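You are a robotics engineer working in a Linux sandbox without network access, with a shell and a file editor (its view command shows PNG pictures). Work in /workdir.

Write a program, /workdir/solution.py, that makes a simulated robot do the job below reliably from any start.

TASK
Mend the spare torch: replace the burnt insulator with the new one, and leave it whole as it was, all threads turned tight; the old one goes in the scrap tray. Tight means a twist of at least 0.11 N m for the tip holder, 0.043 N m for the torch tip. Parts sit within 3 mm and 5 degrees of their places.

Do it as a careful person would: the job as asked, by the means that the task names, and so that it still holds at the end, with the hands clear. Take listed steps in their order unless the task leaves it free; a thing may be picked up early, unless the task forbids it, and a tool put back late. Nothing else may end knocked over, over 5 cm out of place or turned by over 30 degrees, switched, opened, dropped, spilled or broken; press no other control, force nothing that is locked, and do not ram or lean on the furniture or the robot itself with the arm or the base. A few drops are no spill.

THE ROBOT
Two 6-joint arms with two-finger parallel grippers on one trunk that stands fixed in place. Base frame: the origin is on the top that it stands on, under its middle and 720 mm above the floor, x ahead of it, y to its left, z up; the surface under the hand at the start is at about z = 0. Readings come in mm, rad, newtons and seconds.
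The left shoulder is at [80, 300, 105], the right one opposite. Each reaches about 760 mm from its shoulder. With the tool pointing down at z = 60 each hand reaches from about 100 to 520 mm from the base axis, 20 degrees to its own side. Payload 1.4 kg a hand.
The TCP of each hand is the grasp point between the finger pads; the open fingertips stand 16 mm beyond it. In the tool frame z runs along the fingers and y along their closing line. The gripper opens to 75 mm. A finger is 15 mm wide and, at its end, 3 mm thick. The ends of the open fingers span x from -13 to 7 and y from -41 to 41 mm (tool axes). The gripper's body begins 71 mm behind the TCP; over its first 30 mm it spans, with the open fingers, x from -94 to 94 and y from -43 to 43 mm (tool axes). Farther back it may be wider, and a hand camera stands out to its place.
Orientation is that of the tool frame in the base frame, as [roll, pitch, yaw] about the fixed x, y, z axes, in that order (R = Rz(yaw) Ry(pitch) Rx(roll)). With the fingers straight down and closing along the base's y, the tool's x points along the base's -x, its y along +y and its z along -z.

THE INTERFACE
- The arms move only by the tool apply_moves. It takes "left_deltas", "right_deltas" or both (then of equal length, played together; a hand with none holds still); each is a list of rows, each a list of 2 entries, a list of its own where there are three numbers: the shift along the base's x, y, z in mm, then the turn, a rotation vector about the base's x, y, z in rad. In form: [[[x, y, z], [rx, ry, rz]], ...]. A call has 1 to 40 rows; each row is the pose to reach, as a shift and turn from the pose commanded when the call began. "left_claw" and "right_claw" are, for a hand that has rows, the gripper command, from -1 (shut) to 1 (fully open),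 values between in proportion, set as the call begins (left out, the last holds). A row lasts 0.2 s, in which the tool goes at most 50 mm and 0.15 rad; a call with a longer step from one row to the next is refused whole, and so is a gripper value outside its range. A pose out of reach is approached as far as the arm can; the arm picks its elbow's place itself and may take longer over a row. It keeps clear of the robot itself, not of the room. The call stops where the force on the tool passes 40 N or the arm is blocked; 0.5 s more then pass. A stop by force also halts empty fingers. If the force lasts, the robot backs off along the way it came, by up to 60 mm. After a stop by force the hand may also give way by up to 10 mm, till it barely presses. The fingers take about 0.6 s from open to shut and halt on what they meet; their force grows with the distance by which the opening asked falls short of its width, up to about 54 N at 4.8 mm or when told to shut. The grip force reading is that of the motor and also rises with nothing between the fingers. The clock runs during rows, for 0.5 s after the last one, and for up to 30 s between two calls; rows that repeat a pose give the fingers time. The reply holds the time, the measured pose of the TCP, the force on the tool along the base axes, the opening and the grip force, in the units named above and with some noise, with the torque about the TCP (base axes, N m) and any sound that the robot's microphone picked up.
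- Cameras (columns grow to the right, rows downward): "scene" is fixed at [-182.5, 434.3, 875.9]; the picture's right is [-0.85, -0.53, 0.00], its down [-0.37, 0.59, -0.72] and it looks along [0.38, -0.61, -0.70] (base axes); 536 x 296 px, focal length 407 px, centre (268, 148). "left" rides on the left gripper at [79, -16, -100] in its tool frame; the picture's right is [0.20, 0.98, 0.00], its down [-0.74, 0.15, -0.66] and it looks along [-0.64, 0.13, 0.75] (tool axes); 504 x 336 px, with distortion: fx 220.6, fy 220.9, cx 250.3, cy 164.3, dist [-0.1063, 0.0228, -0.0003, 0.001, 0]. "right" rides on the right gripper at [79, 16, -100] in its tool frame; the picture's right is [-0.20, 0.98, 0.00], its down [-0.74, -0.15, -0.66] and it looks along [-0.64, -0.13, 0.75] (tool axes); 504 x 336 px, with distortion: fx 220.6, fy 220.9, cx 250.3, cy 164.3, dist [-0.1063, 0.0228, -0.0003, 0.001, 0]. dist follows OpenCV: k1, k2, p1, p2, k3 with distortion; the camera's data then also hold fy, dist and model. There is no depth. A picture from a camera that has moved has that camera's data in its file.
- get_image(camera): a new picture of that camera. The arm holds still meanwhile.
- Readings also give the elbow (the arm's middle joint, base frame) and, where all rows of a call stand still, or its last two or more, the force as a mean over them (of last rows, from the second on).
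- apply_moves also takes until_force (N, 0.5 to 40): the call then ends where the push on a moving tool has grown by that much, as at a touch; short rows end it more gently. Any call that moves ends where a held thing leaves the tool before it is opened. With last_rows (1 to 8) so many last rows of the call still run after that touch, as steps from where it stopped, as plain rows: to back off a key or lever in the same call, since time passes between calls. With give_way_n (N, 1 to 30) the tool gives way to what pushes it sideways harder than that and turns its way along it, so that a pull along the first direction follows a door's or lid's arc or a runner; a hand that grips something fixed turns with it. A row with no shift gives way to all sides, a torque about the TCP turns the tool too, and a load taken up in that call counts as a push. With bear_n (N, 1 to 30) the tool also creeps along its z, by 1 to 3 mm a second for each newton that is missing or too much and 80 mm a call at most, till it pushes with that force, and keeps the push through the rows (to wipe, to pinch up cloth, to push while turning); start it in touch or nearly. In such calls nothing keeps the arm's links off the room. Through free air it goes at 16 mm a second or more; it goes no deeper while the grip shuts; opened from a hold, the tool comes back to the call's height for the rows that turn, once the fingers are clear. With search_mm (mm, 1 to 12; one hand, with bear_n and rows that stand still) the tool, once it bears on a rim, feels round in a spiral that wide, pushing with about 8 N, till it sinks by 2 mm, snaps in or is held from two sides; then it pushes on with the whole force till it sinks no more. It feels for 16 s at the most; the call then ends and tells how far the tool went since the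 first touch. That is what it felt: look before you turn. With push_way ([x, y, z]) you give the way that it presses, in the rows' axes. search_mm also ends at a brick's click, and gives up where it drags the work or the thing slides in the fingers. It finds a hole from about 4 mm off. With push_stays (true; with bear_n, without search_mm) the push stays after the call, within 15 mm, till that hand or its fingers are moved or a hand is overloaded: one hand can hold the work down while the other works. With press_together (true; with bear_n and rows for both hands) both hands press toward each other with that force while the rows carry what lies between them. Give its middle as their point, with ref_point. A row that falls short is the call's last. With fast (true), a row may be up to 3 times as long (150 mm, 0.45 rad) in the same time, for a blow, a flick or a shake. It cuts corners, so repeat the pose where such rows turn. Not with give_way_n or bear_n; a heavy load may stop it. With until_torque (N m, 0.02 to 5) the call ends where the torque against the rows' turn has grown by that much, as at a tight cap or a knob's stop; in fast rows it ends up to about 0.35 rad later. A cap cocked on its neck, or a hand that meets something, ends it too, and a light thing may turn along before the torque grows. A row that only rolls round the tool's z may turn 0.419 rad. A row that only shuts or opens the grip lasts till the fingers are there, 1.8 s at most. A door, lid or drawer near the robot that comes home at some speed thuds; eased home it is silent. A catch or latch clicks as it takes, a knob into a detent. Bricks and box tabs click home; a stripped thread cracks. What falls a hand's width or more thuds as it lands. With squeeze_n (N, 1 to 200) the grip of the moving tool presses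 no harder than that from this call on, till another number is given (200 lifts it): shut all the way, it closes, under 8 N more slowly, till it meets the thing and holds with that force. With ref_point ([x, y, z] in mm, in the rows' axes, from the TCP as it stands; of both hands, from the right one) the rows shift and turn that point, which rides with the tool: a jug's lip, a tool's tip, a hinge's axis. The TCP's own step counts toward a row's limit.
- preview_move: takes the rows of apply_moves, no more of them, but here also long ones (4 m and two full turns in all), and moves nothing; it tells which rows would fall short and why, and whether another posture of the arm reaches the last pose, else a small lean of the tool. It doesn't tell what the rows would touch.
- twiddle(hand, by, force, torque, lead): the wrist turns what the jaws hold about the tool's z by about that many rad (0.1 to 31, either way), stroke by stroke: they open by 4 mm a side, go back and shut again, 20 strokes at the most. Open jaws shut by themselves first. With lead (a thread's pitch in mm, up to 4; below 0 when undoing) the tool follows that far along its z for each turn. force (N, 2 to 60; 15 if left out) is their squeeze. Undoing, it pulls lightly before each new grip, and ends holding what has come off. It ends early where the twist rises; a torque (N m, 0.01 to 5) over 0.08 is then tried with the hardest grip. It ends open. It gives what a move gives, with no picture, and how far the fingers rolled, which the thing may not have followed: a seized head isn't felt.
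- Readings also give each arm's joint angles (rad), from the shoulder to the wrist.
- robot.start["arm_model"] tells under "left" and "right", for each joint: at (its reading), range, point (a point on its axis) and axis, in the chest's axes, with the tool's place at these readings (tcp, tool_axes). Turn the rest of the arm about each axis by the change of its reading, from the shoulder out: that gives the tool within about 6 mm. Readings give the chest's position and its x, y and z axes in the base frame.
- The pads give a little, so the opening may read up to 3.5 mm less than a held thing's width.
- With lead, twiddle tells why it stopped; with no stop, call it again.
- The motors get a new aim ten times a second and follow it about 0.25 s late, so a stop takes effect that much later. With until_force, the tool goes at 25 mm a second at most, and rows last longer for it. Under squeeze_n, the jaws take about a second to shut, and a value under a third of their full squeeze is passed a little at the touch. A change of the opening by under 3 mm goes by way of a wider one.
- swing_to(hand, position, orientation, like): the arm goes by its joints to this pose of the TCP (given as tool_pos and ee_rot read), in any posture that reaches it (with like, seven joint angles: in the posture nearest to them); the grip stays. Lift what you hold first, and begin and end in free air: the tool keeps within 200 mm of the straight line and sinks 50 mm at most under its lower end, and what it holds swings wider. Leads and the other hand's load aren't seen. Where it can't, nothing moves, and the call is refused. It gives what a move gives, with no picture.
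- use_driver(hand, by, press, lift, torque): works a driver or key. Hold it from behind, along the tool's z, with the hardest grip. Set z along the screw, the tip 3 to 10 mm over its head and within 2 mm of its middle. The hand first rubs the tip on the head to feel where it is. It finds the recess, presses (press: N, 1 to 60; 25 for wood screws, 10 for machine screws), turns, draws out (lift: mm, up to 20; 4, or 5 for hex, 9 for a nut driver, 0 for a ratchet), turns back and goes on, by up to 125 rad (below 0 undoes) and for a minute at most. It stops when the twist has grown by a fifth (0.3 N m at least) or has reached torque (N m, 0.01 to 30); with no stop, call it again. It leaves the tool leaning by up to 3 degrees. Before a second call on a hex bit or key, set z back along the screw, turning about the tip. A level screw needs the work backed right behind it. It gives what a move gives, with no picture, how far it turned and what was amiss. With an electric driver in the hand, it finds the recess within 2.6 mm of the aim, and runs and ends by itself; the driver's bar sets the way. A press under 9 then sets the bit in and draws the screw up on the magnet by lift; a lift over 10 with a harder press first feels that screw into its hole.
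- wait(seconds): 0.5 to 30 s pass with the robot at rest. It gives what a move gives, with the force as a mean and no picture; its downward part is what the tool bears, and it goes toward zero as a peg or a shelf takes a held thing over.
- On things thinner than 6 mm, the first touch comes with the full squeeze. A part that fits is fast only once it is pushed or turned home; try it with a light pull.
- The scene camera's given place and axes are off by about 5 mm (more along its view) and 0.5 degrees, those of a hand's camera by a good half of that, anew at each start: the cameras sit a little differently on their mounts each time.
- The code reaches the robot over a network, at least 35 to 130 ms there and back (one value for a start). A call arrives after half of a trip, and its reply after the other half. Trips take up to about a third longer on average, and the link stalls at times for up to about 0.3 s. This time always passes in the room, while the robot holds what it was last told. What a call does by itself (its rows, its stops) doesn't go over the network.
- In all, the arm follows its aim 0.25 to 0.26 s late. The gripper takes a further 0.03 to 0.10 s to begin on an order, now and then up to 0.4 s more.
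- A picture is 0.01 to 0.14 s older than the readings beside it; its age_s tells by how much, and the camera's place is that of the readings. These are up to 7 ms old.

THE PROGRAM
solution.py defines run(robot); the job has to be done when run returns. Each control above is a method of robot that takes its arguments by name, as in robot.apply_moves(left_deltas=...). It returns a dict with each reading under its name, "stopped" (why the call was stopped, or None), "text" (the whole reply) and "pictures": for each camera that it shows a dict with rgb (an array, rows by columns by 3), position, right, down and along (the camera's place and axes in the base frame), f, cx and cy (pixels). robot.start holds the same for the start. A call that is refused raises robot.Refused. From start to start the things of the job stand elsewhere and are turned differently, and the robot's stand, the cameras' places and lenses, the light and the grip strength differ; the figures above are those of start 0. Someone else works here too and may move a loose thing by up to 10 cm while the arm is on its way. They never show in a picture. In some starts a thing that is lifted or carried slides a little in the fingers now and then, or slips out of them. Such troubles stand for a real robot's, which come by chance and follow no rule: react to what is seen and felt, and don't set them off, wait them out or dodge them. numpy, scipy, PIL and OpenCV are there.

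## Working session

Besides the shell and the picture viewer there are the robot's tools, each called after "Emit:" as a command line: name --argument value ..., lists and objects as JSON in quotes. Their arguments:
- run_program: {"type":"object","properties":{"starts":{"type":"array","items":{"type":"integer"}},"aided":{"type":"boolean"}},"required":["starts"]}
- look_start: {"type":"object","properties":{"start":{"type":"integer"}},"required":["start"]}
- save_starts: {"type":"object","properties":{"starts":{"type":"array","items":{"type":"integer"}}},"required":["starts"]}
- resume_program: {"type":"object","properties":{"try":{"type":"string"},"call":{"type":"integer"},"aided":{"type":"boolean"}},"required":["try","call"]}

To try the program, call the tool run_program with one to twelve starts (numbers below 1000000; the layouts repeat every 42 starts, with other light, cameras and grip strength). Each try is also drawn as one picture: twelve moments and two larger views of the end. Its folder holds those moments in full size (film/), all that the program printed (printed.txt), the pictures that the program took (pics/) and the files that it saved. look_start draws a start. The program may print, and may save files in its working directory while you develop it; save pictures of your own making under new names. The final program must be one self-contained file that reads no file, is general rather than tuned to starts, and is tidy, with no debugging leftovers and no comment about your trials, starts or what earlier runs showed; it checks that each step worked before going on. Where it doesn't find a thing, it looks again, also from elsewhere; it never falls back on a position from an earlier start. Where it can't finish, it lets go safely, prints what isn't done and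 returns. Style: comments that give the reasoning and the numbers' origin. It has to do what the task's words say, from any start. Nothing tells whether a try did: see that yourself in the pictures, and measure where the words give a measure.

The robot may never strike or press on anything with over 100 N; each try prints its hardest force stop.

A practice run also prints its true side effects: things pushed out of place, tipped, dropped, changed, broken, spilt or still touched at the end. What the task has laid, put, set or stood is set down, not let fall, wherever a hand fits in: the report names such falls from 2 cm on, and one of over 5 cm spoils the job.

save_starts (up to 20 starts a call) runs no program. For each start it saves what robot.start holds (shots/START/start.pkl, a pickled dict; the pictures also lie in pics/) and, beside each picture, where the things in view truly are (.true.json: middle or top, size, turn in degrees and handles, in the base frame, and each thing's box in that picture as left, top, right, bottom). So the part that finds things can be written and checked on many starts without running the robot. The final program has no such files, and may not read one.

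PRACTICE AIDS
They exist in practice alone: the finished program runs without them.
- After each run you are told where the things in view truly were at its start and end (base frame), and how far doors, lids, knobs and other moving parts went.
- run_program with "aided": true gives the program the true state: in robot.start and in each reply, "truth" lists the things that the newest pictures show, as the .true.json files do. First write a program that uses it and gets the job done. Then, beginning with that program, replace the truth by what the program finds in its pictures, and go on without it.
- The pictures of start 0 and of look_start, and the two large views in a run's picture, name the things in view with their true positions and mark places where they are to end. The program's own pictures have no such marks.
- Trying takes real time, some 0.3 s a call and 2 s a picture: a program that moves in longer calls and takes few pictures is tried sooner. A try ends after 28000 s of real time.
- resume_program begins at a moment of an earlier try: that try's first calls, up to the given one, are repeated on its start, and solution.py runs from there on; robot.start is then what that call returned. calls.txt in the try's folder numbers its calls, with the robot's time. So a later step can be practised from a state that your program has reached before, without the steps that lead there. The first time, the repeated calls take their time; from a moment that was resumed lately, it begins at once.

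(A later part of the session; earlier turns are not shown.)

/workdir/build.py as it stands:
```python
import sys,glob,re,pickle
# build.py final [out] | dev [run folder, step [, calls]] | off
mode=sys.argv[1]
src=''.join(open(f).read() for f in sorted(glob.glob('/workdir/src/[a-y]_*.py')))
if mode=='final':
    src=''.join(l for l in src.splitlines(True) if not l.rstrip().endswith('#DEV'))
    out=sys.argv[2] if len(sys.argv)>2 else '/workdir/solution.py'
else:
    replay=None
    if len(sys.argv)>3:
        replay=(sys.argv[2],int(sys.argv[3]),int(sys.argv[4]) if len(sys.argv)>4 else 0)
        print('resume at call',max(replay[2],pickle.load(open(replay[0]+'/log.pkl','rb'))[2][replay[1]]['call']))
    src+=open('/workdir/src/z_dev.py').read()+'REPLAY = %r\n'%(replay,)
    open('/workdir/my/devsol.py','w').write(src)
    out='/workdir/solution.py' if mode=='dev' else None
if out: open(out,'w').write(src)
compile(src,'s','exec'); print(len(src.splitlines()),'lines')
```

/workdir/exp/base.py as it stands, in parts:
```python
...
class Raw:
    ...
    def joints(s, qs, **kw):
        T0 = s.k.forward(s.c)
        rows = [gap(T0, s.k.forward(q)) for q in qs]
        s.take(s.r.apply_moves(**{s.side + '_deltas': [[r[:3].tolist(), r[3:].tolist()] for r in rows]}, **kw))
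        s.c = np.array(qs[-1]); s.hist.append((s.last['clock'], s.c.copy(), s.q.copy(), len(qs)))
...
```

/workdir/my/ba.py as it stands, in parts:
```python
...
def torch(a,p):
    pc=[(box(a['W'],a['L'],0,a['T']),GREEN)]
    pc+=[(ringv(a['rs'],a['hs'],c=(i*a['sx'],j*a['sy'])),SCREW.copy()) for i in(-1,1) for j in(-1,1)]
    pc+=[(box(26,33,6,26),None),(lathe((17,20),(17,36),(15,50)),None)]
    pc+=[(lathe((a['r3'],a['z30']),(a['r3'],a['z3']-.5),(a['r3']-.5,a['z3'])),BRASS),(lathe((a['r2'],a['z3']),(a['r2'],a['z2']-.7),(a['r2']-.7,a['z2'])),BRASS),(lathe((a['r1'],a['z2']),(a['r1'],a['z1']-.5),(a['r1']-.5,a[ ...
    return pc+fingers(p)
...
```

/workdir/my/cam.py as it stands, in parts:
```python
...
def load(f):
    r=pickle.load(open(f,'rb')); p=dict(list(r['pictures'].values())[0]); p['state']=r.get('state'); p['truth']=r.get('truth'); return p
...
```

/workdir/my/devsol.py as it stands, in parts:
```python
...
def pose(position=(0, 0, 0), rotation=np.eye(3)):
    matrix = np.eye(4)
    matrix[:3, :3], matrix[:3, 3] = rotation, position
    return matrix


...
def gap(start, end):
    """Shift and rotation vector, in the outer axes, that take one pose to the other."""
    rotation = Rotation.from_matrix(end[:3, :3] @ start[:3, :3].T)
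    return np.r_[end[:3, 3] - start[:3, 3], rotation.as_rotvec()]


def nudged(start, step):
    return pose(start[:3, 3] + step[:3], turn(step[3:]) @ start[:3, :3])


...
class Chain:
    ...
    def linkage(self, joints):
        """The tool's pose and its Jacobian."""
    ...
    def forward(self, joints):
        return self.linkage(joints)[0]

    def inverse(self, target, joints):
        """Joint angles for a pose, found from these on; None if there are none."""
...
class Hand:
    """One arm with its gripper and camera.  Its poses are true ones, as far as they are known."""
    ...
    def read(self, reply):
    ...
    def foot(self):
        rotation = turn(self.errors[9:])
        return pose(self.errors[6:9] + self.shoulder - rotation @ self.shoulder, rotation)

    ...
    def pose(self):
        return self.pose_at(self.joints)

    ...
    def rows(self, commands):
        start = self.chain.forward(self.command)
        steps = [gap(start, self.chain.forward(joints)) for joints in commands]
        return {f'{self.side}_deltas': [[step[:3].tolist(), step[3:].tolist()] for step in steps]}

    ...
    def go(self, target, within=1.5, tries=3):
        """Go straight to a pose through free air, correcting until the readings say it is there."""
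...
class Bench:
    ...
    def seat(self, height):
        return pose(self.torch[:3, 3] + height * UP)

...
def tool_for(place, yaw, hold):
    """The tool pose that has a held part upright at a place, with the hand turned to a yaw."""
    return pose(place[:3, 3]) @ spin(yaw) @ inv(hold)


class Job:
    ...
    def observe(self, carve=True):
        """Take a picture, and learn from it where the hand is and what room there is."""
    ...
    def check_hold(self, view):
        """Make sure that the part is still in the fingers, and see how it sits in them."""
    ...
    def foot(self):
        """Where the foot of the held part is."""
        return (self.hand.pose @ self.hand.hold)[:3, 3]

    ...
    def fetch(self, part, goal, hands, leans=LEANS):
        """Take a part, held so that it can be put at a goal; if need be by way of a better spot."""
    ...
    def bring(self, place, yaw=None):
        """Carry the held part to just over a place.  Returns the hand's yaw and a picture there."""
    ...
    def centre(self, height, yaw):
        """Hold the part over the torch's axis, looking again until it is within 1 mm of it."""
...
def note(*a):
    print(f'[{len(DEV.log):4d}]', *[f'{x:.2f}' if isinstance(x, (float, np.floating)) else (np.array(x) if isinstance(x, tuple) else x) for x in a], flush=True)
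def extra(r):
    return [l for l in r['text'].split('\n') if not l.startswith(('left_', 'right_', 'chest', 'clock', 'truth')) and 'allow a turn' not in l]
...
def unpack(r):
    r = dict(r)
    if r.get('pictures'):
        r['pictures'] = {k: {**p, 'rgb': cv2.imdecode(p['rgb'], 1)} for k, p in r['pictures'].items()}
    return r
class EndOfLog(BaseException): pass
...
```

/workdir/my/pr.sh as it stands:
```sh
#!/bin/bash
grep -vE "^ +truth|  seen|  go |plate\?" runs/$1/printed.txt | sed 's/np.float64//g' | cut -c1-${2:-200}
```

```bash
cd /workdir; my/pr.sh 021_start5 | tail -n +1 | head -120
```

```text
[ 147] STEP 4 scrapping the burnt insulator cpu 0.73
[ 147] plan burnt insulator ('right', (6.5), 'lean', (-0.1), 'swing', (0.0))
[ 147] TAKE burnt insulator
[ 148] travel [ -0.52  -0.85 128.  ] clear 9 at 111.39 128.00
[ 153]   off by [-0.59 -1.29 -0.49  0.02  0.03  0.35]
[ 155]   shut 20.00 22.20
[ 157]   held burnt insulator [-0.73  1.08 -0.15] 0.70 93 | slid [-2.17  2.84 -1.54] 0.73 91 opening 20.00
[ 157] travel [-28.28 163.98  62.96] clear 9 at 132.96 132.96
[ 159]   held burnt insulator [-0.69  1.09  0.04] 0.62 93 | slid [-2.4   3.3  -1.31] 0.73 91 opening 20.00
[ 159] tray? [-24.84 164.16   1.77] 0.67 334
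[ 159] SET DOWN burnt insulator
[ 160]   lowered [1.54 0.42 0.36] [0.0, 1.4, 5.8] [-0.07, 0.03, -0.02]
[ 164]   locate burnt insulator [-25.67 165.01   4.  ] 0.88 111
[ 164] STEP 5 fitting the new insulator cpu 3.50
[ 164] plan new insulator ('right', (9.0), 'lean', (-0.0), 'swing', (0.0))
[ 164] TAKE new insulator
[ 165] travel [-89.9    3.46  58.  ] clear 9 at 55.70 58.00
[ 167]   locate new insulator [-90.22   2.82   0.  ] 0.96 110
[ 172]   locate new insulator [-89.34   2.38   0.  ] 0.94 128
[ 172]   off by [ 0.18 -0.77  0.58 -0.14  0.07 -0.03]
[ 174]   shut 19.80 22.70
[ 176]   held new insulator [-0.37  0.71 -0.44] 0.93 90 | slid [-1.73  2.56 -1.03] 0.88 91 opening 19.80
[ 176] PUT ON new insulator
[ 176] travel [  0.1    0.17 131.72] clear 9 at 118.52 131.72
[ 178]   held new insulator [-0.45  0.86 -0.47] 0.89 90 | slid [-1.87  3.01  0.06] 0.86 90 opening 19.80
[ 181]   held new insulator [-0.44  0.86 -0.38] 0.89 90 | slid [-1.48  2.58  0.27] 0.89 89 opening 19.80
[ 181]   off by [-0.36  0.32 -0.15  0.21 -0.41  0.08]
[ 184]   held new insulator [-0.51  0.82 -0.03] 0.94 90 | slid [-1.72  2.51 -1.26] 0.93 91 opening 19.80
[ 184]   off by [-0.26  1.43  1.98  1.07 -0.39  0.22]
[ 187]   held new insulator [-0.45  0.72  0.06] 0.91 90 | slid [-1.57  2.44 -0.55] 0.95 91 opening 19.80
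[ 187]   off by [ 0.06  1.03  1.17  0.32 -0.2   0.2 ]
[ 190]   held new insulator [-0.48  0.78 -0.03] 0.89 90 | slid [-1.52  2.74  1.74] 0.87 89 opening 19.80
[ 190]   off by [-0.02  1.24 -0.68  0.21 -0.16 -0.21]
[ 193]   held new insulator [-0.45  0.69  0.01] 0.90 90 | slid [-1.71  2.63 -0.73] 0.93 91 opening 19.80
[ 193]   off by [ 0.55  0.99  0.3   0.34 -0.21  0.15]
[ 196]   held new insulator [-0.54  0.85 -0.04] 0.90 90 | slid [-1.57  2.48 -0.47] 0.93 91 opening 19.80
[ 196]   off by [-0.74 -0.41  0.46 -0.13  0.   -0.15]
[ 197]   lowered [-1.56  0.6   3.45] [1.9, 1.5, 6.1] [0.02, -0.02, 0.02]
[ 200]   held new insulator [-0.47  0.85  0.04] 0.93 90 | slid [-1.57  2.48 -0.57] 0.92 91 opening 19.80
[ 200]   off by [-0.29 -0.01 -1.52 -0.23  0.12  0.06]
[ 201]   lowered [-0.58 -0.51  3.21] [1.0, -0.1, 10.5] [0.06, -0.01, -0.02]
[ 204]   held new insulator [-0.36  0.72  0.1 ] 0.90 90 | slid [-1.51  2.44 -0.13] 0.90 90 opening 19.80
[ 204]   off by [ 0.9  -1.19 -1.91 -0.27  0.07 -0.42]
[ 207]   held new insulator [-0.41  0.73  0.05] 0.88 90 | slid [-1.53  2.45 -0.3 ] 0.92 90 opening 19.80
[ 207]   off by [ 0.64 -0.8  -1.31 -0.03 -0.1  -0.22]
[ 210]   held new insulator [-0.4   0.58  0.09] 0.87 90 | slid [-1.59  2.54  0.03] 0.92 90 opening 19.80
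[ 210]   off by [ 1.44 -0.67  0.65  0.09 -0.33 -0.02]
[ 213]   held new insulator [-0.53  0.86  0.17] 0.90 90 | slid [-1.76  2.69 -0.06] 0.93 90 opening 19.80
[ 213]   off by [ 2.    0.5   2.02  0.52 -0.41  0.23]
[ 216]   held new insulator [-0.53  0.88  0.19] 0.96 90 | slid [-1.81  2.73 -0.34] 0.94 90 opening 19.80
[ 216]   off by [ 2.01  0.39  1.92  0.54 -0.41 -0.08]
[ 217]   lowered [-0.17 -1.62  3.24] [0.2, 2.5, 8.0] [-0.03, 0.01, 0.01]
[ 220]   held new insulator [-0.58  0.98 -0.17] 0.93 90 | slid [-1.71  2.57 -0.95] 0.92 91 opening 19.80
[ 220]   off by [ 0.46  0.63 -1.03 -0.31  0.13  0.18]
[ 221]   lowered [-1.2  -1.07  3.43] [1.1, 2.2, 11.0] [0.05, -0.04, -0.02]
[ 223]   held new insulator [-0.51  0.87  0.02] 0.93 90 | slid [-1.54  2.42 -0.55] 0.93 91 opening 19.80
[ 223]   off by [-0.85 -0.4  -0.35  0.24 -0.05  0.22]
[ 224]   lowered [-0.55  1.64 -6.75] [1.0, 1.3, 1.0] [-0.03, 0.03, -0.04]
[ 225]   lowered [ 1.36  0.72 -1.62] [-0.5, 2.6, 7.3] [-0.09, 0.06, 0.0]
[ 229]   height new insulator [-0.08 -0.02 61.53] 0.74 105
[ 229] STEP 6 fitting the gas diffuser cpu 7.17
[ 229] plan gas diffuser ('right', (15.0), 'lean', (-0.0), 'swing', (0.0))
[ 229] TAKE gas diffuser
[ 230] travel [  34.36 -335.96   58.  ] clear 9 at 128.00 128.00
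[ 232]   locate gas diffuser [  35.65 -335.04    0.  ] 0.99 113
[ 235]   locate gas diffuser [  35.26 -335.72    0.  ] 0.98 137
[ 235]   off by [-0.03  0.03 -0.92  0.03 -0.29 -0.2 ]
[ 237]   shut 20.00 22.10
[ 239]   held gas diffuser [-0.63 -0.76 -0.21] 0.75 91 | slid [-0.8  -0.7  -0.93] 0.75 91 opening 20.00
[ 239] PUT ON gas diffuser
[ 239] travel [  0.29   0.47 133.18] clear 9 at 107.93 133.18
[ 241]   held gas diffuser [-0.7  -0.68 -0.46] 0.53 91 | slid [  2.19  10.84 -11.91] 0.31 117 opening 20.00
[ 244]   held gas diffuser [-0.62 -0.69 -0.3 ] 0.48 91 | slid [ 3.51 11.96 -6.29] 0.24 119 opening 20.00
[ 244]   off by [-0.48 -0.03 -1.65 -0.06  0.44 -0.04]
[ 247]   held gas diffuser [-0.58 -0.9  -0.2 ] 0.57 91 | slid [  0.69  11.77 -14.08] 0.50 115 opening 20.00
[ 247]   off by [ 1.53  0.78  0.94  0.84 -0.59 -0.12]
[ 250]   held gas diffuser [-0.55 -0.93 -0.19] 0.56 91 | slid [  0.26  12.11 -14.56] 0.45 114 opening 20.00
[ 250]   off by [ 1.68  0.13  2.41  0.8  -0.31 -0.42]
[ 253]   held gas diffuser [-0.61 -0.88 -0.2 ] 0.54 91 | slid [  2.62  10.79 -10.38] 0.47 116 opening 20.00
[ 253]   off by [ 1.55 -0.09  0.84  0.35 -0.04 -0.39]
[ 256]   held gas diffuser [-0.67 -0.79 -0.11] 0.52 91 | slid [  1.87  11.61 -11.19] 0.31 118 opening 20.00
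[ 256]   off by [-0.38  0.86  0.86  0.47 -0.02  0.02]
[ 258]   held gas diffuser [-0.74 -0.66 -0.24] 0.51 91 | slid [ 3.03 12.35 -6.85] 0.28 118 opening 20.00
[ 258]   off by [-0.51  0.73 -0.09 -0.03  0.21  0.01]
[ 259]   lowered [-0.05 -0.41  2.49] [1.0, 1.8, 6.7] [0.06, 0.01, 0.01]
[ 260]   lowered [ 1.05 -0.71 14.15] [0.9, 0.9, 13.2] [0.05, 0.01, 0.0]
Trouble in fitting the gas diffuser: the gas diffuser does not go down to its seat.
[ 263] park gas diffuser [ 243. -393.] 128.33 128.33 144.79
[ 263] SET DOWN gas diffuser
[ 263] travel [  35.97 -334.86   59.28] clear 9 at 167.61 99.28
[ 265]   held gas diffuser [-0.65 -0.68 -0.2 ] 0.68 91 | slid [-0.89 -0.51 -0.84] 0.68 90 opening 20.00
[ 266]   lowered [-1.67  1.12  0.41] [0.5, -0.8, 7.0] [-0.01, 0.08, -0.02]
[ 270]   locate gas diffuser [  32.3 -334.8    0. ] 0.98 113
[ 270] plan gas diffuser ('right', (15.0), 'lean', (-0.0), 'swing', (0.0))
[ 270] TAKE gas diffuser
[ 271] travel [  32.3 -334.8   58. ] clear 9 at 57.21 58.00
[ 273]   locate gas diffuser [  33.29 -335.08    0.  ] 0.98 114
[ 277]   locate gas diffuser [  34.16 -334.31    0.  ] 0.98 138
[ 277]   off by [-0.67  1.04  0.78  0.1   0.11 -0.31]
[ 279]   shut 20.00 23.30
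[ 281]   held gas diffuser [ 0.15 -0.77 -0.37] 0.77 91 | slid [ 0.77 -1.67 -0.41] 0.82 91 opening 20.00
[ 281] PUT ON gas diffuser
[ 281] travel [  1.     1.64 132.15] clear 9 at 108.00 132.15
[ 283]   held gas diffuser [-0.16 -0.53 -0.51] 0.57 91 | slid [  1.03  13.02 -13.84] 0.29 118 opening 20.00
[ 285]   held gas diffuser [-0.03 -0.44 -0.28] 0.55 91 | slid [  2.04  12.28 -12.15] 0.25 117 opening 20.00
[ 285]   off by [-0.03  0.64 -1.14 -0.16 -0.07  0.54]
[ 288]   held gas diffuser [ 0.1  -0.66 -0.25] 0.55 91 | slid [ 3.72 12.51 -7.15] 0.45 121 opening 20.00
[ 288]   off by [ 0.45  0.37 -0.58  0.28 -0.25  0.02]
[ 289]   lowered [-0.68  1.21  1.98] [1.8, 2.5, 8.2] [0.04, 0.0, 0.01]
[ 290]   lowered [-0.67 -0.63 10.4 ] [-0.8, 0.9, 14.1] [0.05, -0.04, -0.03]
Trouble in fitting the gas diffuser: the gas diffuser does not go down to its seat.
[ 293] park gas diffuser [ 243. -393.] 128.33 128.33 144.79
[ 293] SET DOWN gas diffuser
[ 293] travel [  37.2  -335.48   58.26] clear 15 at 162.92 98.26
[ 295]   held gas diffuser [-2.39 -0.3  -0.72] 0.58 89 | slid [ -1.7   -3.53 -11.8 ] 0.99 90 opening 20.00
[ 295]   SLID
[ 296]   lowered [-0.04 -1.38  3.18] [-0.8, 2.1, 4.7] [-0.08, -0.01, 0.01]
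[ 300]   locate gas diffuser [  36.62 -333.18    0.  ] 0.94 110
[ 300] plan gas diffuser ('right', (15.0), 'lean', (-0.0), 'swing', (0.0))
[ 300] TAKE gas diffuser
```

```bash
cd /workdir; ls exp my; grep -l "search_mm\|bear_n" exp/* my/*.py runs/*/calls.txt 2>/dev/null; grep -h "search_mm\|bear_n" runs/*/calls.txt | cut -c1-250 | head -20; grep -A3 -B3 "lowered" runs/021_start5/printed.txt | grep truth | cut -c1-110 | head -40
```

```text
exp:
base.py
e1.py
e2.py
e3.py
e4.py

my:
ba.py
ba_f.py
ba_p.py
cal1.pkl
cal1.py
cal1.txt
cal2.py
cam.py
col.py
devsol.py
env.py
hs.py
hyst.py
kin.py
kp.py
lib.py
m.png
m2.png
m8.py
mkexp.py
mont.py
pr.sh
rp.py
t1.py
t1.txt
tab.py
my/kp.py
         truth new insulator [125.0, -48.0, 6.0]; torch nozzle [323.0, -278.0, 44.0]; burnt insulator [198.0, 
         truth new insulator [215.0, -56.0, 103.0]; tip holder [307.0, -136.0, 11.0]; torch tip [307.0, -136.0
         truth new insulator [214.0, -54.0, 104.0]; tip holder [307.0, -136.0, 11.0]; torch tip [307.0, -136.0
         truth new insulator [214.0, -56.0, 103.0]; tip holder [307.0, -136.0, 11.0]; torch tip [307.0, -136.0
         truth new insulator [216.0, -55.0, 102.0]; tip holder [307.0, -136.0, 11.0]; torch tip [307.0, -136.0
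         truth new insulator [215.0, -55.0, 68.0]; tip holder [307.0, -136.0, 11.0]; torch tip [307.0, -136.0,
         truth new insulator [215.0, -55.0, 68.0]; gas diffuser [218.0, -57.0, 157.0] tilt 5; tip holder [307.
         truth new insulator [215.0, -55.0, 68.0]; gas diffuser [231.0, -389.0, 55.0] tilt 2; torch nozzle [32
         truth new insulator [215.0, -55.0, 68.0]; gas diffuser [231.0, -388.0, 9.0]; torch nozzle [323.0, -27
         truth new insulator [215.0, -55.0, 68.0]; gas diffuser [214.0, -56.0, 156.0] tilt 13; tip holder [307
         truth new insulator [215.0, -55.0, 68.0]; gas diffuser [235.0, -388.0, 9.0]; torch nozzle [323.0, -27
         truth new insulator [215.0, -55.0, 68.0]; gas diffuser [214.0, -57.0, 151.0] tilt 3; tip holder [307.
         truth new insulator [215.0, -55.0, 68.0]; gas diffuser [231.0, -390.0, 53.0] tilt 1; torch nozzle [32
         truth new insulator [215.0, -55.0, 68.0]; gas diffuser [231.0, -390.0, 9.0]; torch nozzle [323.0, -27
```

```bash
cd /workdir; head -3 runs/021_start5/calls.txt | cut -c1-200; tail -2 runs/021_start5/calls.txt | cut -c1-200; wc -l runs/021_start5/calls.txt
```

```text
1 2.4 s apply_moves
2 4.7 s apply_moves
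3 7.1 s apply_moves
337 640.9 s apply_moves
338 641.0 s get_image
338 runs/021_start5/calls.txt
```

```bash
cd /workdir; python - <<'E'
import re
s=open('build.py').read()
s=s.replace("import sys,glob,re,pickle","import sys,glob,re,pickle,os")
s=s.replace("    open('/workdir/my/devsol.py','w').write(src)","    if os.environ.get('EXP'): src+=open(os.environ['EXP']).read()\n    open('/workdir/my/devsol.py','w').write(src)")
open('build.py','w').write(s)
E
cat > exp/e5.py <<'E'

def seek(self, force, radius):
    true = self.chain.linkage(self.joints + self.errors[:6])[1]
    down = (self.chain.linkage(self.joints)[1] @ np.linalg.solve(true, np.r_[-self.foot()[2, :3], 0, 0, 0]))[:3]
    t0 = self.reply['clock']
    self.read(self.robot.apply_moves(**self.rows([self.command] * 2), bear_n=force, search_mm=radius, push_way=(down / norm(down)).tolist()))
    note('  seek', down, self.reply['clock'] - t0, extra(self.reply))
    self.command = self.joints.copy()
Hand.seek = seek
def fit_ring(self, part):
    self.fetch(part, self.bench.seat(part.seat), self.hands)
    hand = self.hand
    yaw, _ = self.bring(self.bench.seat(part.seat))
    self.centre(104, yaw)
    for off in [(1.5, 0), (0, 1.5), (-1.5, 0), (0, -1.5), (0, 0), (1, -1)]:
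        hand.go(tool_for(pose([*off, 0]) @ self.bench.seat(part.rim + 3), yaw, hand.hold), tries=2)
        note('TRY', off, self.foot() - self.bench.torch[:3, 3])
        hand.seek(6, 3)
        note('  after', self.foot() - self.bench.torch[:3, 3], hand.reply[hand.side + '_contact_force'], hand.reply[hand.side + '_moment'], gap(hand.pose, tool_for(self.bench.seat(74), yaw, hand.hold))[3:] * 57)
        self.check_hold(self.observe())
        hand.go(tool_for(self.bench.seat(part.rim + 8), yaw, hand.hold), tries=1)
        self.check_hold(self.observe())
    raise EndOfLog('done')
Job.fit_ring = fit_ring
E
EXP=exp/e5.py python build.py dev runs/021_start5 6
```

```text
resume at call 229
1508 lines
```

Emit:
resume_program --try "runs/021_start5" --call 229 --aided true

```text
start 5: the program ran to its end; ended at 620 s after 58 calls; force stops 0; side effects: tn diffuser is still touched; picture: runs/022_start5/film.png
truly, at the start (base frame, mm): new insulator middle [125.0, -48.0, 6.0], turned 66.0 degrees; torch nozzle middle [215.0, -55.0, 94.0], turned -90.0 degrees; scrap tray top [195.0, 105.0, 4.0], turned -56.0 degrees; scrap tray middle [195.0, 105.0, 14.0], turned -56.0 degrees; leaflet middle [483.0, 3.0, 133.0], turned -75.0 degrees
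truly, at the end (base frame, mm): new insulator middle [215.0, -55.0, 68.0], turned 46.0 degrees; gas diffuser middle [214.0, -55.0, 103.0], turned -87.0 degrees; tip holder middle [307.0, -136.0, 11.0], turned -156.0 degrees; torch tip middle [307.0, -136.0, 31.0], turned -156.0 degrees; torch nozzle middle [323.0, -278.0, 44.0], turned -143.0 degrees; burnt insulator middle [198.0, 108.0, 10.0], turned -81.0 degrees; scrap tray top [195.0, 105.0, 4.0], turned -56.0 degrees; scrap tray middle [195.0, 105.0, 14.0], turned -56.0 degrees; leaflet middle [483.0, 3.0, 133.0], turned -75.0 degrees
]
[ 278]   seek [-0.01  0.   -1.  ] 17.60 ['the right tool went since the first touch: [0.1, 0.0, 0.0]']
[ 278]   after [-2.51 -0.04 88.99] [-0.7, -0.5, 6.3] [0.04, -0.04, 0.01] [ 0.27 -0.67 -0.72]
         truth new insulator [215.0, -55.0, 68.0]; gas diffuser [212.0, -57.0, 100.0]; tip holder [307.0, -136.0, 11.0]; torch tip [307.0, -136.0, 31.0]; torch nozzle [323.0, -278.0, 44.0]; burnt insulator [198.0, 108.0, 10.0]; scrap tray [195.0, 105.0, 14.0]
[ 279]   seen [ 0.35 -1.23  0.58 -0.15 -0.01 -0.03] 0.99 344 at [ -1.99  -1.31 110.99]
[ 279]   held gas diffuser [-0.29 -0.97 -0.29] 0.49 91 | slid [ -1.62  13.37 -18.42] 0.35 109 opening 19.80
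      go [1.9 1.2 9.4] -> [-0.4 -0.6  5.8 -0.1 -0.2  0.6]
         truth new insulator [215.0, -55.0, 68.0]; gas diffuser [214.0, -54.0, 103.0] tilt 1; tip holder [307.0, -136.0, 11.0]; torch tip [307.0, -136.0, 31.0]; torch nozzle [323.0, -278.0, 44.0]; burnt insulator [198.0, 108.0, 10.0]; scrap tray [195.0, 105.0, 14.0]
[ 281]   seen [-1.16  1.66 -0.67  0.16 -0.05  0.2 ] 0.99 343 at [ -0.83   2.11 113.96]
[ 281]   held gas diffuser [-0.32 -0.78 -0.19] 0.48 91 | slid [ 5.4   9.15 -6.07] 0.37 117 opening 19.80
      go [ 1.7 -3.3  1.5] -> [ 1.2 -1.3  2.7  0.1 -0.2  0.1]
      go [ 1.2 -1.3  2.7] -> [ 0.2 -0.6  2.   0.2 -0.2 -0.4]
[ 283] TRY [ 1 -1] [ 0.7  -0.46 92.05]
[ 284]   seek [-0.01  0.   -1.  ] 19.20 ['the right tool went since the first touch: [0.0, -0.1, 0.0]']
[ 284]   after [ 0.24  2.62 71.97] [-0.5, 0.3, 7.0] [-0.01, 0.04, 0.02] [-0.75  0.38  0.06]
         truth new insulator [215.0, -55.0, 68.0] tilt 1; gas diffuser [215.0, -55.0, 83.0] tilt 1; tip holder [307.0, -136.0, 11.0]; torch tip [307.0, -136.0, 31.0]; torch nozzle [323.0, -278.0, 44.0]; burnt insulator [198.0, 108.0, 10.0]; scrap tray [195.0, 105.0, 14.0]
[ 285]   seen [ 0.62 -1.56  0.59 -0.2   0.11 -0.38] 1.00 366 at [ 0.63  0.64 93.97]
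[ 285]   held gas diffuser [-0.27 -0.95  0.09] 0.32 92 | slid [-3.11 10.29 13.14] 0.17 95 opening 19.80
      go [-0.7 -0.8 26.4] -> [0.3 0.  6.4 0.2 0.  0.2]
         truth new insulator [215.0, -55.0, 68.0]; gas diffuser [214.0, -55.0, 103.0]; tip holder [307.0, -136.0, 11.0]; torch tip [307.0, -136.0, 31.0]; torch nozzle [323.0, -278.0, 44.0]; burnt insulator [198.0, 108.0, 10.0]; scrap tray [195.0, 105.0, 14.0]
[ 287]   seen [ 0.14  1.01 -0.48  0.23 -0.12  0.08] 0.99 343 at [ -0.25   0.83 113.55]
[ 287]   held gas diffuser [-0.33 -0.83 -0.  ] 0.47 92 | slid [ 3.52 10.63 -9.2 ] 0.50 115 opening 19.80
done
```

```bash
cd /workdir; grep -E "TRY|seek|after|  go " runs/022_start5/printed.txt | cut -c1-250; grep -A1 after runs/022_start5/printed.txt | grep truth | cut -c1-110
```

```text
      go [  2.2  -0.7 -37.4] -> [ 0.6  0.9 -1.   0.3  0.5 -0.1]
      go [ 0.6  0.9 -1. ] -> [ 0.6  0.4 -1.3  0.  -0.2 -0.2]
      go [ -0.4  -1.  -11. ] -> [-0.9 -0.8 -1.8 -0.6  0.1  0.5]
      go [-0.9 -0.8 -1.8] -> [ 0.8  1.7  0.3  0.4 -0.1 -0. ]
      go [ 0.7  1.3 -0. ] -> [-0.8 -1.5  0.4 -0.5  0.2  0.2]
      go [-0.8 -1.5  0.4] -> [ 0.1  1.3 -0.2  0.2 -0.   0.1]
      go [ 0.6  1.2 -0.1] -> [-0.3 -1.3  0.5 -0.3  0.1 -0. ]
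      go [-0.3 -1.3  0.5] -> [ 0.9  1.  -0.2  0.2 -0.1 -0. ]
      go [  1.6   0.9 -10.2] -> [ 1.6  2.6 -4.3  0.5 -0.3  0.2]
      go [ 1.6  2.6 -4.3] -> [ 2.3  1.9 -4.   0.3 -0.2 -0. ]
[ 253] TRY [1.5 0. ] [-0.9  -2.06 97.97]
[ 254]   seek [-0.01  0.   -1.  ] 13.30 ['the right tool went since the first touch: [4.2, 6.7, -9.4]', 'stopped in row 2 (right hand): it sank and bears again, or is held from two sides; the commanded pose is now the measured one']
[ 254]   after [ 3.4   4.55 89.11] [-0.3, 0.4, 2.6] [-0.02, 0.02, 0.0] [-0.26  0.38 -0.54]
      go [-2.4 -3.8  9.5] -> [-0.8  0.8  3.8  0.7 -0.6  0.3]
      go [-0.9  1.6 -0.6] -> [ 0.  -1.   2.9  0.1  0.1 -0.1]
      go [ 0.  -1.   2.9] -> [-0.7  1.4 -0.   0.5 -0.2  0.2]
[ 259] TRY [0.  1.5] [ 0.63 -0.1  94.01]
[ 260]   seek [-0.01  0.   -1.  ] 19.40 ['the right tool went since the first touch: [0.0, -0.1, 0.0]']
[ 260]   after [ 0.    2.73 71.6 ] [0.4, 1.4, 7.0] [-0.02, 0.05, 0.05] [-1.71  0.64  0.24]
      go [-0.5 -0.4 26.3] -> [ 0.7  0.9  7.6  0.6  0.3 -0.1]
      go [-1.  -0.1  2.9] -> [-1.3 -0.   2.5  0.2 -0.1  0.2]
      go [-1.3 -0.   2.5] -> [ 1.6 -1.   2.2  0.4 -0.1 -0.3]
[ 265] TRY [-1.5  0. ] [-3.15  0.81 91.8 ]
[ 266]   seek [-0.01  0.   -1.  ] 17.80 ['the right tool went since the first touch: [0.2, 0.0, 0.0]']
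[ 266]   after [-2.31  2.22 89.05] [-1.1, -1.3, 4.4] [0.02, -0.01, -0.01] [-0.28 -0.21 -0.5 ]
      go [ 2.4 -1.   9.4] -> [-1.  -2.1  6.3 -0.1  0.4  0.5]
      go [ 0.5 -5.1  1.9] -> [ 0.5 -3.8  2.  -0.2  0.2 -0.3]
      go [ 0.5 -3.8  2. ] -> [-1.5  0.3  2.   0.4 -0.1  0.3]
[ 271] TRY [ 0.  -1.5] [ 1.46 -1.94 91.99]
[ 272]   seek [-0.01  0.   -1.  ] 17.40 ['the right tool went since the first touch: [0.1, 0.0, -0.1]']
[ 272]   after [-0.63 -1.48 89.18] [-0.3, -1.2, 6.2] [0.1, -0.01, 0.02] [ 0.43 -0.62 -0.31]
      go [-1.2  2.4  9.5] -> [ 1.9 -0.1  6.9  0.5  0.3  0.4]
      go [ 1.8 -0.9  2.1] -> [-1.  -0.1  2.   0.3 -0.   0.1]
      go [-1.  -0.1  2. ] -> [ 1.8 -0.9  2.   0.2 -0.4 -0.3]
[ 277] TRY [0 0] [-1.98  0.85 92.  ]
[ 278]   seek [-0.01  0.   -1.  ] 17.60 ['the right tool went since the first touch: [0.1, 0.0, 0.0]']
[ 278]   after [-2.51 -0.04 88.99] [-0.7, -0.5, 6.3] [0.04, -0.04, 0.01] [ 0.27 -0.67 -0.72]
      go [1.9 1.2 9.4] -> [-0.4 -0.6  5.8 -0.1 -0.2  0.6]
      go [ 1.7 -3.3  1.5] -> [ 1.2 -1.3  2.7  0.1 -0.2  0.1]
      go [ 1.2 -1.3  2.7] -> [ 0.2 -0.6  2.   0.2 -0.2 -0.4]
[ 283] TRY [ 1 -1] [ 0.7  -0.46 92.05]
[ 284]   seek [-0.01  0.   -1.  ] 19.20 ['the right tool went since the first touch: [0.0, -0.1, 0.0]']
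[ 284]   after [ 0.24  2.62 71.97] [-0.5, 0.3, 7.0] [-0.01, 0.04, 0.02] [-0.75  0.38  0.06]
      go [-0.7 -0.8 26.4] -> [0.3 0.  6.4 0.2 0.  0.2]
         truth new insulator [215.0, -55.0, 68.0]; gas diffuser [217.0, -52.0, 100.0] tilt 1; tip holder [307.
         truth new insulator [215.0, -55.0, 68.0] tilt 2; gas diffuser [215.0, -55.0, 83.0] tilt 2; tip holder
         truth new insulator [215.0, -55.0, 68.0]; gas diffuser [212.0, -55.0, 100.0]; tip holder [307.0, -136
         truth new insulator [215.0, -55.0, 68.0]; gas diffuser [215.0, -59.0, 100.0]; tip holder [307.0, -136
         truth new insulator [215.0, -55.0, 68.0]; gas diffuser [212.0, -57.0, 100.0]; tip holder [307.0, -136
         truth new insulator [215.0, -55.0, 68.0] tilt 1; gas diffuser [215.0, -55.0, 83.0] tilt 1; tip holder
```

```bash
cd /workdir; python build.py off; cd my; cat > lagfit.py <<'E'
from rp import *
import pickle,sys
def collect(folder):
    start,log,states=pickle.load(open(f'/workdir/{folder}/log.pkl','rb'))
    start=unpack(start); out=[]
    for side in ('right','left'):
        class R: pass
        r=R(); r.start=start; h=Hand(r,side); cmd=h.joints.copy(); P=h.chain.forward(cmd); way=np.zeros(6); seq=[]
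        for i,(n,k,rep) in enumerate(log):
            if n!='apply_moves' or f'{side}_deltas' not in k: continue
            q0=h.joints.copy(); h.read(rep); rows=k[f'{side}_deltas']; path=[]
            for d in rows:
                c=h.chain.inverse(nudged(P,np.r_[d[0],d[1]]),path[-1] if path else cmd)
                path.append(c if c is not None else (path[-1] if path else cmd))
            P=nudged(P,np.r_[rows[-1][0],rows[-1][1]]); prev=cmd; cmd=path[-1]
            if rep['stopped'] or 'out of reach' in rep['text']: cmd=h.joints.copy(); P=h.chain.forward(cmd)
            seq.append(dict(i=i,q0=q0,q=h.joints.copy(),cmd=cmd.copy(),prev=prev,path=np.array(path),claw=any('claw' in x for x in k),f=np.array(rep[side+'_contact_force']),n=len(rows)))
        out.append(seq)
    return out
if __name__=='__main__':
    seq=collect(sys.argv[1])[int(sys.argv[2])]
    for s in seq[int(sys.argv[3]):int(sys.argv[4])]:
        print(s['i'],'n',s['n'],'dcmd',np.round((s['cmd']-s['prev'])*1000).astype(int),'dq',np.round((s['q']-s['q0'])*1000).astype(int),'slack',np.round((s['cmd']-s['q'])*1000).astype(int))
E
python lagfit.py runs/021_start5 0 115 200; grep lag ../runs/020_start*/printed.txt
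```

```text
1484 lines
148 n 37 dcmd [1497  206 -527  174    1  -11] dq [1486  178 -520  192  -10  -25] slack [  7  17 -26  -7  13   4]
150 n 4 dcmd [ 4 12 -6 28 13 31] dq [ 5  9 -4  2 15 26] slack [  5  20 -29  18  11   8]
151 n 9 dcmd [  -7   18  200 -210  -27  -19] dq [  -1   22  160 -180   -4    1] slack [ -1  16  11 -11 -12 -12]
153 n 5 dcmd [0 0 0 0 0 0] dq [-1  0  1  0  0 -3] slack [  0  16  10 -10 -12  -9]
154 n 1 dcmd [ -2  -5 -17  14  12   7] dq [-2  1 -1  0  0  0] slack [ 0 10 -6  3  0 -2]
155 n 13 dcmd [ -12  -17 -187  195    0  -10] dq [  -9    0 -175  187    2   -7] slack [ -3  -7 -18  11  -2  -5]
157 n 27 dcmd [ 263  599 -596   -4   30  126] dq [ 258  582 -618   14   21  119] slack [ 3 10  5 -7  7  2]
159 n 22 dcmd [ -20   24  160 -167  -29  -20] dq [ -10    4  158 -162   -8  -10] slack [ -7  30   7 -12 -13  -8]
160 n 1 dcmd [  4 -17 -19  18  10   4] dq [ 1 -2  1 -1  2  1] slack [ -4  15 -13   7  -6  -5]
161 n 2 dcmd [0 0 0 0 0 0] dq [0 0 0 0 0 0] slack [ -4  15 -13   7  -6  -5]
162 n 8 dcmd [   0  -15 -130  135    2    0] dq [  -2    3 -123  132    0   -3] slack [ -2  -3 -20  10  -3  -2]
164 n 2 dcmd [0 0 0 0 0 0] dq [ 0  1 -3  2  0  0] slack [ -2  -4 -18   8  -3  -2]
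165 n 25 dcmd [  76 -587  899 -204  -24 -124] dq [  71 -570  866 -184  -12 -115] slack [  4 -22  15 -12 -16 -12]
167 n 4 dcmd [ 12 -14   2  29  13  24] dq [ 11 -14   4   5   2   8] slack [  4 -21  13  12  -4   4]
168 n 8 dcmd [  -7   54  105 -181    0    1] dq [  -2   16  110 -161   -1    3] slack [ 0 17  7 -8 -4  3]
169 n 4 dcmd [  8  19 -39  33   0  -9] dq [  5  24 -16  12   0  -1] slack [  3  12 -16  12  -4  -5]
170 n 4 dcmd [ -9   2  37 -31   0   0] dq [-4 -2 11 -9  0  2] slack [ -2  16  11 -10  -4  -7]
172 n 5 dcmd [0 0 0 0 0 0] dq [0 0 0 0 0 0] slack [ -1  15  11 -10  -4  -6]
173 n 1 dcmd [ -4  -7 -15  13   1   1] dq [-1 -1  0  1  0 -1] slack [-4  9 -4  2 -3 -4]
174 n 10 dcmd [  -2  -51 -105  148    0   -2] dq [ -3 -28 -86 137  -1  -2] slack [ -3 -14 -23  13  -2  -4]
176 n 19 dcmd [-322   93 -425  342  -20   12] dq [-321   68 -437  350   -7    0] slack [ -4  11 -12   5 -15   8]
178 n 5 dcmd [ 17   9  68 -58  -2 -19] dq [  6   3  45 -45  -7  -4] slack [  8  17  11  -7 -10  -6]
179 n 4 dcmd [-18   5 -35  36  29  18] dq [-7 10 -8 17  6  0] slack [ -3  12 -16  12  13  11]
181 n 5 dcmd [ 19 -17  74 -69   5   2] dq [  8  -1  36 -42   7   5] slack [  7  -3  21 -15  11   8]
182 n 4 dcmd [-19  -3   5  13 -27 -18] dq [-6  0 10  0 -4 -1] slack [ -6  -7  16  -2 -12  -9]
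184 n 4 dcmd [  9 -13   8 -25  -4  -2] dq [  3  -2  13 -17  -3  -1] slack [  0 -17  11 -10 -13  -9]
185 n 4 dcmd [  0  -8 -38  31  12   7] dq [  0 -10  -4   8   1   0] slack [  0 -15 -23  14  -1  -2]
187 n 4 dcmd [ 11  -2  -1 -29   1  -9] dq [ 3 -3 -5 -5  0  0] slack [  8 -15 -19 -10   0 -11]
188 n 4 dcmd [-9  5 34 31  0 -1] dq [-3  1  0 13  0 -7] slack [  3 -10  15   8   0  -5]
190 n 4 dcmd [  8   1   2 -32   1  20] dq [ 4  0  5 -8  0 11] slack [  6  -9  12 -15   1   4]
191 n 4 dcmd [-18   0 -35  14   0 -20] dq [-6  1 -2  1  1 -4] slack [ -6 -10 -21  -2  -1 -13]
193 n 4 dcmd [  7  -7  17 -19   1  -2] dq [  3  -3   2 -10   0  -6] slack [ -2 -14  -6 -11   0  -8]
194 n 4 dcmd [ -8   6 -17  31   0  19] dq [-4  2 -2  5 -1  2] slack [ -6 -10 -21  16   1   8]
196 n 9 dcmd [ 17   1  86 -79   0   4] dq [  7 -20  42 -38   0   3] slack [  5  11  24 -26   1  10]
197 n 4 dcmd [-16   5 -87  83  13  -1] dq [ -7   2 -43  40   2   0] slack [ -4  14 -19  17  12   9]
198 n 4 dcmd [ 17  12  17 -13 -13  -7] dq [ 6 13 -2  2 -2 -1] slack [ 7 12 -1  1  1  3]
200 n 10 dcmd [  3   5  68 -69  -1  -2] dq [  2  -1  31 -28   0   2] slack [  8  18  37 -40   0  -1]
201 n 4 dcmd [ -8  -2 -85  82   0  -9] dq [ -3   0 -24  29   0  -3] slack [  2  17 -25  13   0  -6]
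202 n 4 dcmd [  8   4  -3 -30   0   9] dq [ 8  2 -9 -4  1  1] slack [  2  18 -19 -12  -1   1]
204 n 4 dcmd [-18   2  37  -4   2  11] dq [-12   2  10  -8   0   2] slack [-4 18  8 -8  1 11]
205 n 4 dcmd [ 21  -6 -35  31   0  -7] dq [11  0 -9 11 -1  1] slack [  6  11 -18  11   2   3]
207 n 4 dcmd [-17  -7  38 -32  12   1] dq [ -6   0   5 -10   6  -1] slack [ -5   4  16 -11   8   4]
208 n 4 dcmd [ 18  -1   2  30 -28   8] dq [ 6  0  5  5 -9  4] slack [  7   3  13  14 -11   8]
210 n 4 dcmd [-18  -3 -15 -29  28 -18] dq [-7  1 -1 -2  5 -7] slack [ -4  -1   0 -12  12  -2]
211 n 4 dcmd [ 19  -3  16  14 -13  19] dq [ 7 -1  7  1 -2 11] slack [ 8 -2 10  1  0  6]
213 n 4 dcmd [-18  -4 -35 -16  13 -21] dq [ -6  -1 -15  -3   2  -6] slack [ -4  -5 -10 -12  12  -9]
214 n 4 dcmd [ 18  -3  41  14 -13   7] dq [ 7  0 15  2 -2  2] slack [ 6 -8 15  0  1 -4]
216 n 8 dcmd [-18  -3  52 -71  13  -7] dq [ -6 -22  38 -39   2  -1] slack [ -5  11  28 -32  12 -10]
217 n 4 dcmd [ 15   9 -85  82 -13   8] dq [  5   2 -30  30  -2   0] slack [  5  18 -27  20   1  -2]
218 n 4 dcmd [-18  10  -7   3  13   0] dq [ -7  16 -16  14   4   1] slack [ -5  12 -18  10   9  -3]
220 n 10 dcmd [  8  12  78 -77 -11  -8] dq [ -1  -1  27 -25  -4  -1] slack [  3  24  32 -42   2 -10]
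221 n 4 dcmd [  0  -2 -85  82  13   0] dq [  2  13 -40  32   5   0] slack [  1   9 -13   8   9 -11]
223 n 9 dcmd [ 10 -15  92 -88 -14  -1] dq [  5  -2  65 -69  -3  -2] slack [  6  -4  14 -10  -1 -10]
224 n 12 dcmd [-15  22  82 -93  13   9] dq [ -6   0  74 -82   2   1] slack [ -3  18  23 -21  10  -3]
225 n 1 dcmd [  5 -13 -23  17 -13   1] dq [ 1 -2 -1  0 -2 -1] slack [ 0  7  1 -4 -1 -1]
226 n 2 dcmd [0 0 0 0 0 0] dq [0 0 0 0 0 0] slack [ 0  7  1 -4 -1 -1]
227 n 9 dcmd [  -8  -18 -191  199   -2  -10] dq [  -3    1 -171  184    0   -3] slack [ -5 -12 -19  10  -3  -8]
229 n 2 dcmd [0 0 0 0 0 0] dq [ 0  1 -2  1  0  2] slack [ -4 -13 -18   9  -3 -10]
230 n 38 dcmd [-1471  -307   672  -323     0    32] dq [-1476  -330   643  -303     9    25] slack [  1  10  11 -11 -12  -3]
232 n 8 dcmd [ -15   68   96 -157  -13  -17] dq [ -10   61   98 -159  -11  -10] slack [ -3  17   9  -8 -14  -9]
233 n 4 dcmd [ 21   9 -37  30  26  21] dq [  7  15 -12  11   4   2] slack [ 11  11 -16  11   8   9]
235 n 5 dcmd [0 0 0 0 0 0] dq [ 2  1 -1  0  0  0] slack [  9  10 -15  10   8  10]
236 n 1 dcmd [ -7  -4  13 -11 -12 -10] dq [ 2  1 -1 -2  0  2] slack [ 1  4  0  1 -4 -2]
237 n 10 dcmd [  -8  -53 -115  158    0   -8] dq [ -4 -30 -99 146   0   0] slack [ -3 -19 -16  13  -4 -10]
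239 n 37 dcmd [1488  314 -678  349  -15  -26] dq [1477  284 -679  351  -21  -33] slack [  8  11 -15  11   2  -3]
241 n 5 dcmd [  6  11  63 -54  36  25] dq [  2   7  31 -29  24  11] slack [ 11  15  16 -13  13  11]
242 n 4 dcmd [  3   4 -16  29 -31   1] dq [ 8  2  0  5 -3  4] slack [  7  17   1  12 -15   8]
244 n 5 dcmd [-16   2  54 -64  -4  -8] dq [ -7  -1  49 -46  -9   0] slack [ -2  20   6  -6 -10   0]
245 n 4 dcmd [ 20   3 -39  34  27   0] dq [ 8  5 -5 12  5  0] slack [  9  18 -27  16  12   1]
247 n 4 dcmd [-17 -22  41 -40   2   1] dq [ -6  -1   6 -17   0   1] slack [-2 -3  7 -7 14  0]
248 n 4 dcmd [ 18  -7 -16  30   1  -8] dq [11 -2  1  7  6 -1] slack [  4  -8 -10  15   9  -8]
250 n 4 dcmd [-20  -8   2 -32 -26  10] dq [ -6  -3  -2 -10  -5   2] slack [ -9 -14  -6  -6 -12   0]
251 n 4 dcmd [ 8 -6 16 31 27  0] dq [ 1 -6  4  8  4 -2] slack [ -2 -14   6  17  10   2]
253 n 4 dcmd [-13  -2 -17 -29 -27   0] dq [-8  2 -3 -2 -5  2] slack [ -7 -17  -8 -10 -12   0]
254 n 4 dcmd [17 -3 16 14 27  0] dq [ 6 -2  2  1  6 -1] slack [  5 -19   6   4   9   1]
256 n 4 dcmd [ -6  -3 -15 -17 -28   0] dq [-2 -4  0 -4 -5  0] slack [  0 -19  -9  -9 -14   1]
258 n 9 dcmd [  7  15  67 -53  -3   1] dq [  2  -9  36 -36   0   0] slack [  5   6  22 -26 -17   2]
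259 n 11 dcmd [ -7   3  44 -47   0   0] dq [ -4 -23  26 -27  -1   0] slack [  2  32  40 -46 -16   3]
260 n 1 dcmd [ -4 -45 -49  50  14  -2] dq [-3 -2  0  2  0  0] slack [  1 -12  -9   2  -1   1]
261 n 11 dcmd [ -12  -20 -213  190    1   -9] dq [ -10  -15 -217  189    2   -7] slack [ -2 -16  -6   3  -2  -2]
263 n 37 dcmd [-1456  -259   756  -383   -14    32] dq [-1465  -288   737  -367    -4    31] slack [  7  12  13 -13 -13  -1]
265 n 24 dcmd [   2   87  126 -199   13  -21] dq [   4   74  125 -187    0  -12] slack [  6  25  14 -25   0  -9]
266 n 1 dcmd [ -6 -32 -16  32  -1   3] dq [ 0 -1 -1  4  1  0] slack [-1 -6 -2  3 -2 -6]
267 n 2 dcmd [0 0 0 0 0 0] dq [0 0 0 0 0 0] slack [ 0 -6 -1  3 -2 -5]
268 n 8 dcmd [ -11  -55 -123  172    1  -11] dq [  -5  -46 -102  162    1   -3] slack [ -6 -15 -22  13  -2 -14]
../runs/020_start0/printed.txt:[   7] lag right [ 5.03  7.76 15.65 11.85  8.65 10.41]
../runs/020_start5/printed.txt:[   7] lag right [ 7.91  5.75 16.3  13.71 12.62  8.08]
../runs/020_start9/printed.txt:[   7] lag right [ 4.09 11.31 15.5  13.57  8.2   7.93]
../runs/020_start9/printed.txt:[  29] lag left [ 7.79  8.08 13.94 17.06 11.66  9.46]
```

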